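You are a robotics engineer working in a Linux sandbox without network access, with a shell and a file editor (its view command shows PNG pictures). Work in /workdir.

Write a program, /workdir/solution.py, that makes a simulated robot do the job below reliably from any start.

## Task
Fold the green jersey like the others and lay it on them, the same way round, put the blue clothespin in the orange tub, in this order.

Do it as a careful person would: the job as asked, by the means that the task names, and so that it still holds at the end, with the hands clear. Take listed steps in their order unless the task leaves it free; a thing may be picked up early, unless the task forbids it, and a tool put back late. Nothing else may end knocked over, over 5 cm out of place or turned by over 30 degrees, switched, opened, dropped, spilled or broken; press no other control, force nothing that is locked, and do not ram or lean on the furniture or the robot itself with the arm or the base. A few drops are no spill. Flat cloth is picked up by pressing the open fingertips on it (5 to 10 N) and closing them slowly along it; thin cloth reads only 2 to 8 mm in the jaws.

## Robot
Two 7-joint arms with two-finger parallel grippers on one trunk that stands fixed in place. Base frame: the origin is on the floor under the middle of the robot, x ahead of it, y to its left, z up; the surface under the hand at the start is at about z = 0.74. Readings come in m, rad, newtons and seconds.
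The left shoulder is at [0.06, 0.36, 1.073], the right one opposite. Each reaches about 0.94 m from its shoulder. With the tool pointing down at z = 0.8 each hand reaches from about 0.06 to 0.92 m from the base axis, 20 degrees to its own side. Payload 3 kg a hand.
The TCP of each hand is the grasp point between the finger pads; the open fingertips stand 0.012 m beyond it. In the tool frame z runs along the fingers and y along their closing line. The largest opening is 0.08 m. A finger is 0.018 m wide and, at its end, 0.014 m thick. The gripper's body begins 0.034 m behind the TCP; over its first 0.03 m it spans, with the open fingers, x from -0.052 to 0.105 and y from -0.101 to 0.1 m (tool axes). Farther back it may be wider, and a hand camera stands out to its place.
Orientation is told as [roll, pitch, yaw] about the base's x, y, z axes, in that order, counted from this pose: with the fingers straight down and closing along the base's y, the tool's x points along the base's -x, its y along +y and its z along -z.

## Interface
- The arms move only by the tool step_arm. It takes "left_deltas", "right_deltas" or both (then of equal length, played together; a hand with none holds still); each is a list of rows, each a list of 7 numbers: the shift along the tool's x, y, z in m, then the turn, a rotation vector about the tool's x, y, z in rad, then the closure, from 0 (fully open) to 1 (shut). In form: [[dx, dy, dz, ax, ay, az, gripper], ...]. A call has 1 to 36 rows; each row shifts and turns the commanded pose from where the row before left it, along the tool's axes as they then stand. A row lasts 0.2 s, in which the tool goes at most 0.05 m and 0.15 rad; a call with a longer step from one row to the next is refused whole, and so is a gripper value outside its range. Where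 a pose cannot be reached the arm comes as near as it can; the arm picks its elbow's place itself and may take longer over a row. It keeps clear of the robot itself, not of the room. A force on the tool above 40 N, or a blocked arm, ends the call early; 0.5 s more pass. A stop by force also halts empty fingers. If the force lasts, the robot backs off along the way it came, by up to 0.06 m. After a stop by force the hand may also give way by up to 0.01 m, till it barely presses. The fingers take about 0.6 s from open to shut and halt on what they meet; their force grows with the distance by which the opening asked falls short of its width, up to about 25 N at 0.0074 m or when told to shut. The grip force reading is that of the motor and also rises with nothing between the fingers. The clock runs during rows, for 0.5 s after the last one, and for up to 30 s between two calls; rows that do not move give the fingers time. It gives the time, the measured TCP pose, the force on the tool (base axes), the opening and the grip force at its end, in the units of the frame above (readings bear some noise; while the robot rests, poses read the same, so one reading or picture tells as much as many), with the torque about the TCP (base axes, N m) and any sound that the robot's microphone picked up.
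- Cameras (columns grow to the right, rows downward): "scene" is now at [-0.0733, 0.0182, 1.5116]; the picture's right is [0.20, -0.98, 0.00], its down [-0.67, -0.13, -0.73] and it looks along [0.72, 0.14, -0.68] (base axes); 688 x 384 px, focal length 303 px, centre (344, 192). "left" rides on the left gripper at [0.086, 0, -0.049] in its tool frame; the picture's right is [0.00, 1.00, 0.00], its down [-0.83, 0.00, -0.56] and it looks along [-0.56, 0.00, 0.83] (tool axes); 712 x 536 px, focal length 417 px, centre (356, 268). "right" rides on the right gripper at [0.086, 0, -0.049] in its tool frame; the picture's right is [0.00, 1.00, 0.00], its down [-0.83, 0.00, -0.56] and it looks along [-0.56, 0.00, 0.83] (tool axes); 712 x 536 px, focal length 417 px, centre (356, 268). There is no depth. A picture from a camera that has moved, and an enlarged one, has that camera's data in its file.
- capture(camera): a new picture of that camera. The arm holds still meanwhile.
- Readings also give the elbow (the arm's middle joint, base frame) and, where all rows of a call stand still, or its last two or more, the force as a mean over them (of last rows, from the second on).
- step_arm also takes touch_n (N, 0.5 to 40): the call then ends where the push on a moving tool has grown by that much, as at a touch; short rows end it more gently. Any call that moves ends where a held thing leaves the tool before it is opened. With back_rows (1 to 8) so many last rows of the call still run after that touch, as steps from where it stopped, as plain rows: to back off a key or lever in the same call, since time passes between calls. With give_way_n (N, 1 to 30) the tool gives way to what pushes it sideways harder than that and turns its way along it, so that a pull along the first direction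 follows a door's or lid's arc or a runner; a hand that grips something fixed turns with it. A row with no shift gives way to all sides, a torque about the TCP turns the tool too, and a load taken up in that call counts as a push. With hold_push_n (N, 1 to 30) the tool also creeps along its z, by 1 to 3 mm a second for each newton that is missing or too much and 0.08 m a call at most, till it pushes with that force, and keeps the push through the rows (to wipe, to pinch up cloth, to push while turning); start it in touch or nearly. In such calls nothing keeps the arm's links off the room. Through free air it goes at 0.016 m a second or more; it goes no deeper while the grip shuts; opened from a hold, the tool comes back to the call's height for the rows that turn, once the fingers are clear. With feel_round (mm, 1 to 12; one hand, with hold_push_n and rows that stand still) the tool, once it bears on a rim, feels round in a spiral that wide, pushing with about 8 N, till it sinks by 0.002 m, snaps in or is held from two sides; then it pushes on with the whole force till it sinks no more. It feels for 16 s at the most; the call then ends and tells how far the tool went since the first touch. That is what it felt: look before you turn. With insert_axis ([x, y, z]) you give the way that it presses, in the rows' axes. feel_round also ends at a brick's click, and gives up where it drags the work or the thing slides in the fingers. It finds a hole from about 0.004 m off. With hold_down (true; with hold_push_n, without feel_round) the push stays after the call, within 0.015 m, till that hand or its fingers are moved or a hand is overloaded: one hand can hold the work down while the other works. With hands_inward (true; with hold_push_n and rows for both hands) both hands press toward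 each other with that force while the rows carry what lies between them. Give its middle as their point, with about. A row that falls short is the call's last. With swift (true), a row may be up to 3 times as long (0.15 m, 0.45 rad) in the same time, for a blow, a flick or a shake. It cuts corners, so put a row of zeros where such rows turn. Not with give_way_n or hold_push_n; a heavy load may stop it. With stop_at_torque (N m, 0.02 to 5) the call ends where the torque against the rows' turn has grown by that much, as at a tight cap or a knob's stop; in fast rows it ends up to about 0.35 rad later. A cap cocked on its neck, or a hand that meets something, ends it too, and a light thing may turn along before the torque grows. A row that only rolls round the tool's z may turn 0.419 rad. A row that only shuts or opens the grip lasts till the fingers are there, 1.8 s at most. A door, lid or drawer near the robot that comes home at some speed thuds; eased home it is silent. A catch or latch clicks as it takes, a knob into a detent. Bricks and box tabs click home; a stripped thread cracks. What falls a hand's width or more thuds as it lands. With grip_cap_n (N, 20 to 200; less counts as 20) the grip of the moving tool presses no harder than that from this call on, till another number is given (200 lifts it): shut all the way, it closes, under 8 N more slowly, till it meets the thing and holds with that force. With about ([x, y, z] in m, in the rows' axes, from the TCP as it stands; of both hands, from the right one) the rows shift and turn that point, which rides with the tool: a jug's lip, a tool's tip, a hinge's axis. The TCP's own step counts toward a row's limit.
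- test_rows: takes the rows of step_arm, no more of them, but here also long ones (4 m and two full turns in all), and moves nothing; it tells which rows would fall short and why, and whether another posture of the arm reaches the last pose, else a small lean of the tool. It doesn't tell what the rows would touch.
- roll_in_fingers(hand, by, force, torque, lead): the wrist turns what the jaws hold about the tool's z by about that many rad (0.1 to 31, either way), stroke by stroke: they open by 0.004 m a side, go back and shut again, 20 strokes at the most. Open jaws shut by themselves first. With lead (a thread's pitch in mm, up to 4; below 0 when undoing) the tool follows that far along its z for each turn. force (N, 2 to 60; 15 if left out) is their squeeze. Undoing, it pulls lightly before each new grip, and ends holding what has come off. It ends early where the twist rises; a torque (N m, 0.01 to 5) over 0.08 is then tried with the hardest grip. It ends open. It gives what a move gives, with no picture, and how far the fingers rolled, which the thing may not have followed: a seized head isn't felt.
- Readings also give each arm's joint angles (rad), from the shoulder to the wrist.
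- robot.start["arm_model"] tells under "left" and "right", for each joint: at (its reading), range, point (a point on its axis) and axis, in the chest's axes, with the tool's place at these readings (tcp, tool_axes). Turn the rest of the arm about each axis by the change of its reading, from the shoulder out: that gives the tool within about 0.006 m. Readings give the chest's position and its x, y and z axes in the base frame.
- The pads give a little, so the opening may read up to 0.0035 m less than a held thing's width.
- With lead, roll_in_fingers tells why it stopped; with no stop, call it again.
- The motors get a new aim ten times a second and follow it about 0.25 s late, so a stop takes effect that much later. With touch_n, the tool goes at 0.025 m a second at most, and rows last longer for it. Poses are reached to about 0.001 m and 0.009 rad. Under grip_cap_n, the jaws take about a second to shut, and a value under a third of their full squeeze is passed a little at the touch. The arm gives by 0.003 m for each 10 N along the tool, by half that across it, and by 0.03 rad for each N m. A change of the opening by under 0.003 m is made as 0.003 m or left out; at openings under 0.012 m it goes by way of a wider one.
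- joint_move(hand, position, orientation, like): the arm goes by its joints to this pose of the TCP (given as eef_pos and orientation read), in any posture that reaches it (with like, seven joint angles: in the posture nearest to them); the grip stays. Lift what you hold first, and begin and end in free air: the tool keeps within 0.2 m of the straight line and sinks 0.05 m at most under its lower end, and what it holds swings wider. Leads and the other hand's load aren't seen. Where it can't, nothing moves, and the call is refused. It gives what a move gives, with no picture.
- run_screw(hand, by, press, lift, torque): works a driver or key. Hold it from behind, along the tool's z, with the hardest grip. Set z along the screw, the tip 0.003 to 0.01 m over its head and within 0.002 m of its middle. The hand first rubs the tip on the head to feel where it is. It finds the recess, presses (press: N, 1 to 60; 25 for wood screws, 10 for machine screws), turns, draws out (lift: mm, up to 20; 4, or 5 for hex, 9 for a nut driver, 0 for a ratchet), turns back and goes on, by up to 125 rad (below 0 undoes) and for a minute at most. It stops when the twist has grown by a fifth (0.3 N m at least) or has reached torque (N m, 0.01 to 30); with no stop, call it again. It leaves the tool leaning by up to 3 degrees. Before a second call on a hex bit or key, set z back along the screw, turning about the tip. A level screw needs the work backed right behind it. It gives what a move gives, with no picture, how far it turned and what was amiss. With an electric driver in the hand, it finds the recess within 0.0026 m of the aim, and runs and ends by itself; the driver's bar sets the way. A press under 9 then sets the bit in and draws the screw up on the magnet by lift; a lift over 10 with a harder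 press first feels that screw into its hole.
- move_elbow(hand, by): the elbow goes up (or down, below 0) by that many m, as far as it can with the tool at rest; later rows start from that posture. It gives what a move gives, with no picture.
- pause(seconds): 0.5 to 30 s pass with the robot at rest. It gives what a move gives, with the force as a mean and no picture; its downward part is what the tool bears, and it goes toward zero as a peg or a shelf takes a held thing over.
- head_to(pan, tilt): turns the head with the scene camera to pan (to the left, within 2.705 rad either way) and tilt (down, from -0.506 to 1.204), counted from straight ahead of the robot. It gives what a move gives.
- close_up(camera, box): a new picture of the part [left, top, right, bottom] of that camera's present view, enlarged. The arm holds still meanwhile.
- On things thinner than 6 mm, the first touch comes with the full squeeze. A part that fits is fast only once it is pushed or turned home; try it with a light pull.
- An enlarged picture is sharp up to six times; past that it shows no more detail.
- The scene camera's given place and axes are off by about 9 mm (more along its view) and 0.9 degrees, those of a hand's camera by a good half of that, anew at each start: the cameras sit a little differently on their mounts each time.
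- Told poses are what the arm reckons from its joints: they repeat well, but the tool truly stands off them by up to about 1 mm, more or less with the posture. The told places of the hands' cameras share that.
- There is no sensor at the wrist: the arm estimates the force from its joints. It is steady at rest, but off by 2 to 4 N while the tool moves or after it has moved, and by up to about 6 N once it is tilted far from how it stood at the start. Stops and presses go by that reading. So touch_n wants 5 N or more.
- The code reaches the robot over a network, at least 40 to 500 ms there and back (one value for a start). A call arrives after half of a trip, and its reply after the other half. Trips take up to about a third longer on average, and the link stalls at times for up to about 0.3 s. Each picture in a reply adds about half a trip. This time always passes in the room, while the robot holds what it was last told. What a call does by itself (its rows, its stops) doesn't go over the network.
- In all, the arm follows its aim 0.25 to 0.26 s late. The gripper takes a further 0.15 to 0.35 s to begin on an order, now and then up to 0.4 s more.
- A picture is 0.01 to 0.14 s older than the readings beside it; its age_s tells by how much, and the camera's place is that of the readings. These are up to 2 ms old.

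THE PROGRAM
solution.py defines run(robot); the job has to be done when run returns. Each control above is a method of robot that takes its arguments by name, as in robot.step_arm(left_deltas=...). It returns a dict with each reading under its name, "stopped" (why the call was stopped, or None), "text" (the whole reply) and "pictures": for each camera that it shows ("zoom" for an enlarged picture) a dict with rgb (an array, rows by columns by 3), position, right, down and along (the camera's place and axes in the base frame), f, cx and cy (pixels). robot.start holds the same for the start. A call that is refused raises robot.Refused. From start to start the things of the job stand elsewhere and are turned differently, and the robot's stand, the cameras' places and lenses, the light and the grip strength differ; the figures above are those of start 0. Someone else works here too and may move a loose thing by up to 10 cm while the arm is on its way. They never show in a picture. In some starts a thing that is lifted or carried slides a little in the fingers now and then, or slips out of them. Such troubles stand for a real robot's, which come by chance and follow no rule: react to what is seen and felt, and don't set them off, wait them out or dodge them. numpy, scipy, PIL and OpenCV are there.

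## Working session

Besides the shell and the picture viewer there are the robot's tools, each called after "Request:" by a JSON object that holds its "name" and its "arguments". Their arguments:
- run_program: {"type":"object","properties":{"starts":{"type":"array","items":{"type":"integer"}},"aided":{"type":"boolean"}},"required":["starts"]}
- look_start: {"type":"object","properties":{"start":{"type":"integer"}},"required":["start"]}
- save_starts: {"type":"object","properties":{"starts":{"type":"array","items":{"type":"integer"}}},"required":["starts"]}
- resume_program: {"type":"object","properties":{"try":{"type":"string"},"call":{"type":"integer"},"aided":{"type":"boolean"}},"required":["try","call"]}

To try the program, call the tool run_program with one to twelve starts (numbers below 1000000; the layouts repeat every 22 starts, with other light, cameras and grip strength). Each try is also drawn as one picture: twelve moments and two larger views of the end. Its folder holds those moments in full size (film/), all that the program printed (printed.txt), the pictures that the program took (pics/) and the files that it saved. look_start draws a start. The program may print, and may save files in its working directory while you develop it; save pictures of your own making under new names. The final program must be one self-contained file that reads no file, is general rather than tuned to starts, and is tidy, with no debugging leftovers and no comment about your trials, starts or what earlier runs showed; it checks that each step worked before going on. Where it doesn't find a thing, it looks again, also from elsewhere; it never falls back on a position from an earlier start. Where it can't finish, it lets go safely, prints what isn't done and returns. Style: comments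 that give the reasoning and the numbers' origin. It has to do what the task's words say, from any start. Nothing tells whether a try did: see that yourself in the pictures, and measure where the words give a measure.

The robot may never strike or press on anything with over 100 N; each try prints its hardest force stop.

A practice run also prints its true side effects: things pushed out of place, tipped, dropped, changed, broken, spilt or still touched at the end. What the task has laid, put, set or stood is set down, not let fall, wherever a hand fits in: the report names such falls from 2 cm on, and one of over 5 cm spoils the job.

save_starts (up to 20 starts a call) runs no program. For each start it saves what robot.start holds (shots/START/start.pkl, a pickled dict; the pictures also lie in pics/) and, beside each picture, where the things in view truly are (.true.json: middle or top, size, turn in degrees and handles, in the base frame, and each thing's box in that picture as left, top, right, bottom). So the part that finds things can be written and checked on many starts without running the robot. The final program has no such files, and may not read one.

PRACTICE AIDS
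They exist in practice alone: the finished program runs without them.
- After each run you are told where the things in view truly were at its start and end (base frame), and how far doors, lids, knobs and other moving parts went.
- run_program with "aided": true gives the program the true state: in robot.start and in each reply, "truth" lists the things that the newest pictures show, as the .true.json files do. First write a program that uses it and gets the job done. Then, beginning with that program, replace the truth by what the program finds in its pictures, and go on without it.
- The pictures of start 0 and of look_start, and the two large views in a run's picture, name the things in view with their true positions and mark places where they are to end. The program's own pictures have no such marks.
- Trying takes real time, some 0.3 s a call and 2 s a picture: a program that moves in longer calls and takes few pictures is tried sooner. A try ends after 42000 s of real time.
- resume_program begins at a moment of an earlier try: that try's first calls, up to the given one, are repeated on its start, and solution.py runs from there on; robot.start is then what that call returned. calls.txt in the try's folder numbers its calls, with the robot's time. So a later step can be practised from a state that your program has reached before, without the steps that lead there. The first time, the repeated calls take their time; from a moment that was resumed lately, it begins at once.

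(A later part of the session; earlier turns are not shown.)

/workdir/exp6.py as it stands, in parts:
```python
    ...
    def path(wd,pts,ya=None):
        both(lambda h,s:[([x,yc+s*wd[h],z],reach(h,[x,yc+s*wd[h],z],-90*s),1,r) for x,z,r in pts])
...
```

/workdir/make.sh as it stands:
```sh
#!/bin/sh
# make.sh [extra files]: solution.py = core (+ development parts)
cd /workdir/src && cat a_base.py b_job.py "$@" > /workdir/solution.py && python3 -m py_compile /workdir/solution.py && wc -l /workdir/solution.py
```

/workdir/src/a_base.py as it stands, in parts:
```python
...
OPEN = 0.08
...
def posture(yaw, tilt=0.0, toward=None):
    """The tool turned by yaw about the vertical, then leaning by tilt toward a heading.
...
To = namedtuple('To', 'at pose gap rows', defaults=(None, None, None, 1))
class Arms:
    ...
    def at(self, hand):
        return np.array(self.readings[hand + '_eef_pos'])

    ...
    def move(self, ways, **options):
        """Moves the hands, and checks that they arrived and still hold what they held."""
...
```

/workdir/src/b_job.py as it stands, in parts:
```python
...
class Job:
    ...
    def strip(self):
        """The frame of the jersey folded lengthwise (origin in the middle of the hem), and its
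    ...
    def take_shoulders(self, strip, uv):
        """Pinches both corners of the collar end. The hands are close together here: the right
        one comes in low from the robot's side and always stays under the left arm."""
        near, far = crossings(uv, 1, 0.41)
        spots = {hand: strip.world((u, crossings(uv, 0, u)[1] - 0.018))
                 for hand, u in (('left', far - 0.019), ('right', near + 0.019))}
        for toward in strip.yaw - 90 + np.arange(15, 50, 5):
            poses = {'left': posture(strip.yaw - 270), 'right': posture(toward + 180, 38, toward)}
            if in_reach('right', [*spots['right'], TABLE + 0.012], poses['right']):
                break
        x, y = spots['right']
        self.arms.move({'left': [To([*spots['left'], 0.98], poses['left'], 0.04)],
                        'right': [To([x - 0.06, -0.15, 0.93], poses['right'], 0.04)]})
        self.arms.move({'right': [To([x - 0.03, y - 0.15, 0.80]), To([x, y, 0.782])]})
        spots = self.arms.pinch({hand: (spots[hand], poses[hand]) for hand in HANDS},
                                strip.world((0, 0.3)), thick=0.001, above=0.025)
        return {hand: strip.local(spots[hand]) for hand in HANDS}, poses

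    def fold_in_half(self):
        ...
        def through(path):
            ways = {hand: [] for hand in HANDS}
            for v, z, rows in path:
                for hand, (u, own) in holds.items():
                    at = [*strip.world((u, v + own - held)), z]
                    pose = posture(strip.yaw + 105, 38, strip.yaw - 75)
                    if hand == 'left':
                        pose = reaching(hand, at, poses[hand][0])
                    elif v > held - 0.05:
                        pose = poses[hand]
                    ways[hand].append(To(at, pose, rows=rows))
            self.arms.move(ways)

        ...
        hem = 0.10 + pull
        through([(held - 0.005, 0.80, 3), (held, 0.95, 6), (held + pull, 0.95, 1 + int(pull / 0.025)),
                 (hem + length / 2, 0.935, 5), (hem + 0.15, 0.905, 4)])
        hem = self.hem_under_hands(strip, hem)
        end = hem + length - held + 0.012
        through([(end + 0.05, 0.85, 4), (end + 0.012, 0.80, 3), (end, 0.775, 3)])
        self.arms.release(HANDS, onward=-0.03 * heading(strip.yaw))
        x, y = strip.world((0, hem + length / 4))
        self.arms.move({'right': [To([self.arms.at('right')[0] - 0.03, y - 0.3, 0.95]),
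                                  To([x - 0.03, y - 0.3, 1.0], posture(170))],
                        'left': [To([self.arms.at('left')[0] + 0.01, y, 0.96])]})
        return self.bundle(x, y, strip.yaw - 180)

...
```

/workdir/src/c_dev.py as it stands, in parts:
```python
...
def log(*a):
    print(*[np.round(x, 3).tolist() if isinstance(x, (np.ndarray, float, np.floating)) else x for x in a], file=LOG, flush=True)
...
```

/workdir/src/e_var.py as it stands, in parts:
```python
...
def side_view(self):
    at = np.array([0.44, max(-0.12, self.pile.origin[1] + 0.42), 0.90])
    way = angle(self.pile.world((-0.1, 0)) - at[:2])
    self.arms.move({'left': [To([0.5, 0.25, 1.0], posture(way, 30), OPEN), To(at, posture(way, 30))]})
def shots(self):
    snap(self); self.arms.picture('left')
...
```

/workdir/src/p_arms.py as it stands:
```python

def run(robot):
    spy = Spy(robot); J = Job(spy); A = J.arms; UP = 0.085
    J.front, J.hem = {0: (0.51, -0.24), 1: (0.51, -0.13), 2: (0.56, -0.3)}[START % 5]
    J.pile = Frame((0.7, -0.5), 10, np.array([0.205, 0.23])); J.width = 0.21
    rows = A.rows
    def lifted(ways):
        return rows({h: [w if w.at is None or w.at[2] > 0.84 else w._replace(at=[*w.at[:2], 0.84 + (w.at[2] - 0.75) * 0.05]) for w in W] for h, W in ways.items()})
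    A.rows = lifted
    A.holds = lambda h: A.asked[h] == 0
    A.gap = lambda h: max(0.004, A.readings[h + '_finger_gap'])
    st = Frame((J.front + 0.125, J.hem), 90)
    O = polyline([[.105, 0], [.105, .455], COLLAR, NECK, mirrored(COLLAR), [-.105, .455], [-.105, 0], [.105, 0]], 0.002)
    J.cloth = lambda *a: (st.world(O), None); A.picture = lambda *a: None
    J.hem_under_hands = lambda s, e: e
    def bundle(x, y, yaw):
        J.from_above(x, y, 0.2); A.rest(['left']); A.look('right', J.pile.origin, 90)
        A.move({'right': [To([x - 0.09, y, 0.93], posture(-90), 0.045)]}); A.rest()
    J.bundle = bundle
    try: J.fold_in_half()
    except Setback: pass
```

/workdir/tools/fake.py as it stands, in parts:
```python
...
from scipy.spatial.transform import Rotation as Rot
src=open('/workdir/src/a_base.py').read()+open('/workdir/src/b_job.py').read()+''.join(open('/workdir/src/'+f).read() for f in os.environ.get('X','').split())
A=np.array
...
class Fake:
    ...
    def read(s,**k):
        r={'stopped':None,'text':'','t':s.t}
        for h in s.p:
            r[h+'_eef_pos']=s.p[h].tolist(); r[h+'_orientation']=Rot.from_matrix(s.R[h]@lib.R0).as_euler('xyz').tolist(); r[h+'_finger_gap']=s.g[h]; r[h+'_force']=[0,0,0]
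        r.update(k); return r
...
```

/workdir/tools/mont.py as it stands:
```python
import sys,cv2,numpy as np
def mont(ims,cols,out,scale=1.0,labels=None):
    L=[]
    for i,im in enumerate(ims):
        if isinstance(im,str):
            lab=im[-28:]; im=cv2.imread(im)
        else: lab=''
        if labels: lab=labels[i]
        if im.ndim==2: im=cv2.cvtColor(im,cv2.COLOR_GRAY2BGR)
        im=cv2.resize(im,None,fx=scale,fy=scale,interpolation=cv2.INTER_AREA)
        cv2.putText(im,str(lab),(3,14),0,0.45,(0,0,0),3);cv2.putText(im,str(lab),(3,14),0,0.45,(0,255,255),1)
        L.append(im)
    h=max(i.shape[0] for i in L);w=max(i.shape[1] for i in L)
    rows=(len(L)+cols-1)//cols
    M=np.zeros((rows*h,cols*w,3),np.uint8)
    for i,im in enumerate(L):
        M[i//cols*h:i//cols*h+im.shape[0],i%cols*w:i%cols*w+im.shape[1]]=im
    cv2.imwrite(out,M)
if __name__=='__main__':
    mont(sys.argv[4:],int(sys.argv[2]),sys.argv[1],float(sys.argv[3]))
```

```bash
cd /workdir; python3 - <<'E'
s=open('src/b_job.py').read()
def rep(a,b):
    global s
    assert s.count(a)==1,(s.count(a),a); s=s.replace(a,b)
rep("""                        'right': [To([x - 0.06, -0.15, 0.93], poses['right'], 0.04)]})
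        self.arms.move({'right': [To([x - 0.03, y - 0.15, 0.80]), To([x, y, 0.782])]})
""","""                        'right': [To([x, -0.15, 0.93], posture(175), 0.04)]})
        self.arms.move({'right': [To([x - 0.01, y - 0.15, 0.80], posture(180, 30, -10)),
                                  To([x, y, 0.782], poses['right'])]})
""")
rep("posture(toward + 180, 38, toward)","posture(toward + 180, 36, toward)")
rep("pose = posture(strip.yaw + 105, 38, strip.yaw - 75)","pose = posture(strip.yaw + 90, 36, -10)")
rep("""        self.arms.move({'right': [To([self.arms.at('right')[0] - 0.03, y - 0.3, 0.95]),
                                  To([x - 0.03, y - 0.3, 1.0], posture(170))],
                        'left': [To([self.arms.at('left')[0] + 0.01, y, 0.96])]})
""","""        self.arms.move({'right': [To(self.arms.at('right') - [0.03, 0.1, 0], posture(175, 22, -40)),
                                  To([x - 0.03, y - 0.3, 1.0], posture(150))],
                        'left': [To(), To([self.arms.at('left')[0], y + 0.05, 0.98])]})
""")
open('src/b_job.py','w').write(s)
E
./make.sh c_dev.py p_arms.py; X=e_var.py python3 tools/fake.py 3 19 9 0 7 8 17 2 18 4 16 6 2>&1 | grep -v "parked\|^PLAN\|^PILE\|hold \[\|^LAID" | cut -c1-170 | head -24
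```

```text
1287 /workdir/solution.py
== 3 t 258 hem -0.240 front 0.508 ends [-0.79  0.49] pile [ 0.755 -0.471] 16 tub off 0.005 pin [-0.011 -0.002]
== 19 t 238 hem -0.228 front 0.509 ends [-0.69  0.59] pile [ 0.759 -0.394] 21 tub off 0.000 pin [-0.011  0.002]
== 9 t 241 hem -0.240 front 0.510 ends [-0.79  0.49] pile [ 0.767 -0.419] 16 tub off 0.000 pin [-0.011  0.002]
== 0 t 244 hem -0.098 front 0.509 ends [-0.59  0.69] pile [ 0.787 -0.263] 21 tub off 0.005 pin [-0.011 -0.002]
== 7 t 240 hem -0.240 front 0.509 ends [-0.79  0.49] pile [ 0.692 -0.51 ] 13 tub off 0.000 pin [-0.011  0.001]
== 8 t 239 hem -0.276 front 0.509 ends [-0.89  0.38] pile [ 0.751 -0.652] 19 tub off 0.000 pin [-0.011 -0.002]
== 17 t 240 hem -0.168 front 0.509 ends [-0.69  0.58] pile [ 0.73  -0.341] -30 tub off 0.000 pin [-0.011  0.002]
== 2 t 235 hem -0.240 front 0.509 ends [-0.79  0.49] pile [ 0.773 -0.421] -21 tub off 0.000 pin [-0.011 -0.002]
== 18 t 236 hem -0.276 front 0.509 ends [-0.89  0.38] pile [ 0.688 -0.547] 18 tub off 0.000 pin [-0.011 -0.002]
== 4 t 247 hem -0.226 front 0.509 ends [-0.69  0.59] pile [ 0.761 -0.368] 6 tub off 0.000 pin [-0.011 -0.001]
== 16 t 241 hem -0.240 front 0.510 ends [-0.79  0.49] pile [ 0.738 -0.541] 0 tub off 0.000 pin [-0.011  0.002]
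== 6 t 240 hem -0.275 front 0.509 ends [-0.89  0.39] pile [ 0.726 -0.521] -10 tub off 0.000 pin [-0.011 -0.002]
```

Request:
{"name": "run_program", "arguments": {"starts": [95,7], "aided": true}}

```text
start 95: the program ran to its end; ended at 45 s after 13 calls; force stops 0; side effects: none; picture: runs/013_start95/film.png
truly, at the start (base frame, m): green soccer jersey middle [0.737, -0.136, 0.766], its own corners (two of the hem, then the upper outer ends) [[0.693, -0.176, 0.746], [0.702, -0.124, 0.742], [0.757, -0.164, 0.741], [0.686, 0.001, 0.747]], the middle of its top edge [0.761, -0.086, 0.742], 20% lying open; blue clothespin middle [0.747, 0.258, 0.748], turned -59.0 degrees; pin tub top [0.608, 0.244, 0.744], turned -117.0 degrees; orange tub middle [0.608, 0.244, 0.76], turned -117.0 degrees; yellow clothespin middle [0.629, 0.233, 0.752], turned -121.0 degrees; folded red soccer jersey middle [0.692, -0.508, 0.771], turned -77.0 degrees
truly, at the end (base frame, m): green soccer jersey middle [0.737, -0.136, 0.766], its own corners (two of the hem, then the upper outer ends) [[0.693, -0.176, 0.746], [0.702, -0.124, 0.742], [0.757, -0.164, 0.741], [0.686, 0.001, 0.747]], the middle of its top edge [0.761, -0.086, 0.742], 20% lying open; blue clothespin middle [0.747, 0.258, 0.748], turned -59.0 degrees; pin tub top [0.608, 0.244, 0.744], turned -117.0 degrees; folded red soccer jersey middle [0.692, -0.508, 0.771], turned -77.0 degrees; orange tub middle [0.608, 0.244, 0.76], turned -117.0 degrees

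start 7: the program ran to its end; ended at 43 s after 13 calls; force stops 0; side effects: none; picture: runs/013_start7/film.png
truly, at the start (base frame, m): green soccer jersey middle [0.737, -0.136, 0.766], its own corners (two of the hem, then the upper outer ends) [[0.693, -0.176, 0.746], [0.702, -0.124, 0.742], [0.757, -0.164, 0.741], [0.686, 0.001, 0.747]], the middle of its top edge [0.761, -0.086, 0.742], 20% lying open; blue clothespin middle [0.747, 0.258, 0.748], turned -59.0 degrees; pin tub top [0.608, 0.244, 0.744], turned -117.0 degrees; orange tub middle [0.608, 0.244, 0.76], turned -117.0 degrees; yellow clothespin middle [0.629, 0.233, 0.752], turned -121.0 degrees; folded red soccer jersey middle [0.692, -0.508, 0.771], turned -77.0 degrees
truly, at the end (base frame, m): green soccer jersey middle [0.737, -0.136, 0.766], its own corners (two of the hem, then the upper outer ends) [[0.693, -0.176, 0.746], [0.702, -0.124, 0.742], [0.757, -0.164, 0.741], [0.686, 0.001, 0.747]], the middle of its top edge [0.761, -0.086, 0.742], 20% lying open; blue clothespin middle [0.747, 0.258, 0.748], turned -59.0 degrees; pin tub top [0.608, 0.244, 0.744], turned -117.0 degrees; folded red soccer jersey middle [0.692, -0.508, 0.771], turned -77.0 degrees; orange tub middle [0.608, 0.244, 0.76], turned -117.0 degrees
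```

```bash
cd /workdir; for s in 95 7; do grep "^#\|SETB" runs/013_start$s/log.txt | sed 's/F\[[^]]*\]//g; s/| l n[^|]*//; s/real [0-9]* //' | cut -c1-260; done
```

```text
#1 strip/from_above   t 2.9 | r n11 [0.6401, -0.2448, 1.0497]  gap 0.0802 q[0.1, 0.2, 0.1, 1.9, -0.0, 1.1, -1.4]
#2 fold_in_half/take_shoulders   t 5.8 | r n11 [0.549, -0.1496, 0.9297]  gap 0.0399 q[0.1, 0.2, 0.3, 2.3, -0.1, 0.7, -2.6]
#3 fold_in_half/take_shoulders   t 8.3 | r n9 [0.549, 0.2072, 0.8425]  gap 0.0399 q[0.8, 0.8, 0.0, 1.6, -1.1, 0.4, -1.6]
#4 take_shoulders/pinch   t 11.5 | r n10 [0.5492, 0.2077, 0.8402]  gap 0.0 q[0.8, 0.8, 0.0, 1.6, -1.1, 0.4, -1.6]
#5 fold_in_half/through   t 16.2 | r n20 [0.5482, 0.04, 0.9052]  gap 0.0 q[0.7, 0.4, 0.0, 2.1, -1.1, 0.5, -1.5]
#6 fold_in_half/through   t 18.9 | r n10 [0.5493, -0.0679, 0.841]  gap 0.0 q[0.7, 0.4, -0.2, 2.2, -1.5, 0.3, -1.2]
#7 fold_in_half/release   t 21.3 | r n5 [0.5482, -0.0983, 0.9012]  gap 0.03 q[0.7, 0.2, -0.2, 2.3, -1.4, 0.3, -1.4]
#8 _run_code/fold_in_half   t 24.4 | r n8 [0.605, -0.2894, 0.9998]  gap 0.03 q[0.3, 0.1, -0.2, 2.2, 0.0, 0.9, -2.5]
#9 bundle/from_above   t 28.1 | r n11 [0.634, -0.1914, 1.0513]  gap 0.0802 q[0.5, 0.2, -0.2, 1.9, 0.0, 1.1, -1.3]
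#10 bundle/rest   t 31.2 
#11 bundle/look   t 34.6 | r n9 [0.702, -0.5909, 1.0512]  gap 0.0802 q[-0.0, 0.5, -0.4, 1.5, 0.2, 1.2, -2.0]
#12 fold_in_half/bundle   t 41.3 | r n22 [0.5443, 0.0086, 0.9294]  gap 0.0441 q[1.0, 0.4, -0.4, 2.0, 0.2, 0.8, 2.1]
#13 bundle/rest   t 44.5 | r n12 [0.5495, -0.3999, 1.1721]  gap 0.0798 q[0.8, -0.3, -0.8, 2.1, -0.3, 1.3, 0.1]
#1 strip/from_above   t 2.9 | r n11 [0.6906, -0.3037, 1.0509]  gap 0.08 q[0.0, 0.3, 0.1, 1.8, -0.0, 1.1, -1.5]
#2 fold_in_half/take_shoulders   t 5.8 | r n11 [0.5993, -0.1506, 0.9293]  gap 0.04 q[0.0, 0.3, 0.4, 2.1, -0.1, 0.8, -2.6]
#3 fold_in_half/take_shoulders   t 8.2 | r n8 [0.5986, 0.1472, 0.8405]  gap 0.04 q[0.7, 0.8, -0.0, 1.7, -1.1, 0.3, -1.6]
#4 take_shoulders/pinch   t 11.5 | r n10 [0.5997, 0.1478, 0.8405]  gap 0.0 q[0.7, 0.8, -0.0, 1.7, -1.1, 0.3, -1.6]
#5 fold_in_half/through   t 17.3 | r n22 [0.5984, 0.0406, 0.9046]  gap 0.0 q[0.7, 0.5, 0.0, 1.9, -1.1, 0.5, -1.6]
#6 fold_in_half/through   t 20.8 | r n10 [0.5988, -0.0682, 0.8416]  gap 0.0 q[0.7, 0.5, -0.2, 2.1, -1.4, 0.3, -1.3]
#7 fold_in_half/release   t 23.0 | r n5 [0.5987, -0.0984, 0.9012]  gap 0.0301 q[0.6, 0.3, -0.2, 2.2, -1.3, 0.3, -1.5]
#8 _run_code/fold_in_half   t 25.6 | r n8 [0.6557, -0.2902, 1.0]  gap 0.0301 q[0.2, 0.2, -0.0, 2.0, 0.0, 1.0, -2.5]
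#9 bundle/from_above   t 28.6 | r n11 [0.6847, -0.1905, 1.0488]  gap 0.08 q[0.3, 0.3, -0.1, 1.7, 0.0, 1.1, -1.3]
#10 bundle/rest   t 31.6 
#11 bundle/look   t 34.1 | r n9 [0.7009, -0.5931, 1.0493]  gap 0.08 q[-0.1, 0.4, -0.3, 1.5, 0.1, 1.2, -2.0]
#12 fold_in_half/bundle   t 39.8 | r n22 [0.5939, 0.0091, 0.9261]  gap 0.044 q[0.9, 0.5, -0.3, 1.8, 0.2, 0.9, 2.1]
#13 bundle/rest   t 42.9 | r n12 [0.551, -0.4019, 1.1685]  gap 0.08 q[0.6, -0.3, -0.7, 2.1, -0.2, 1.3, 0.0]
```

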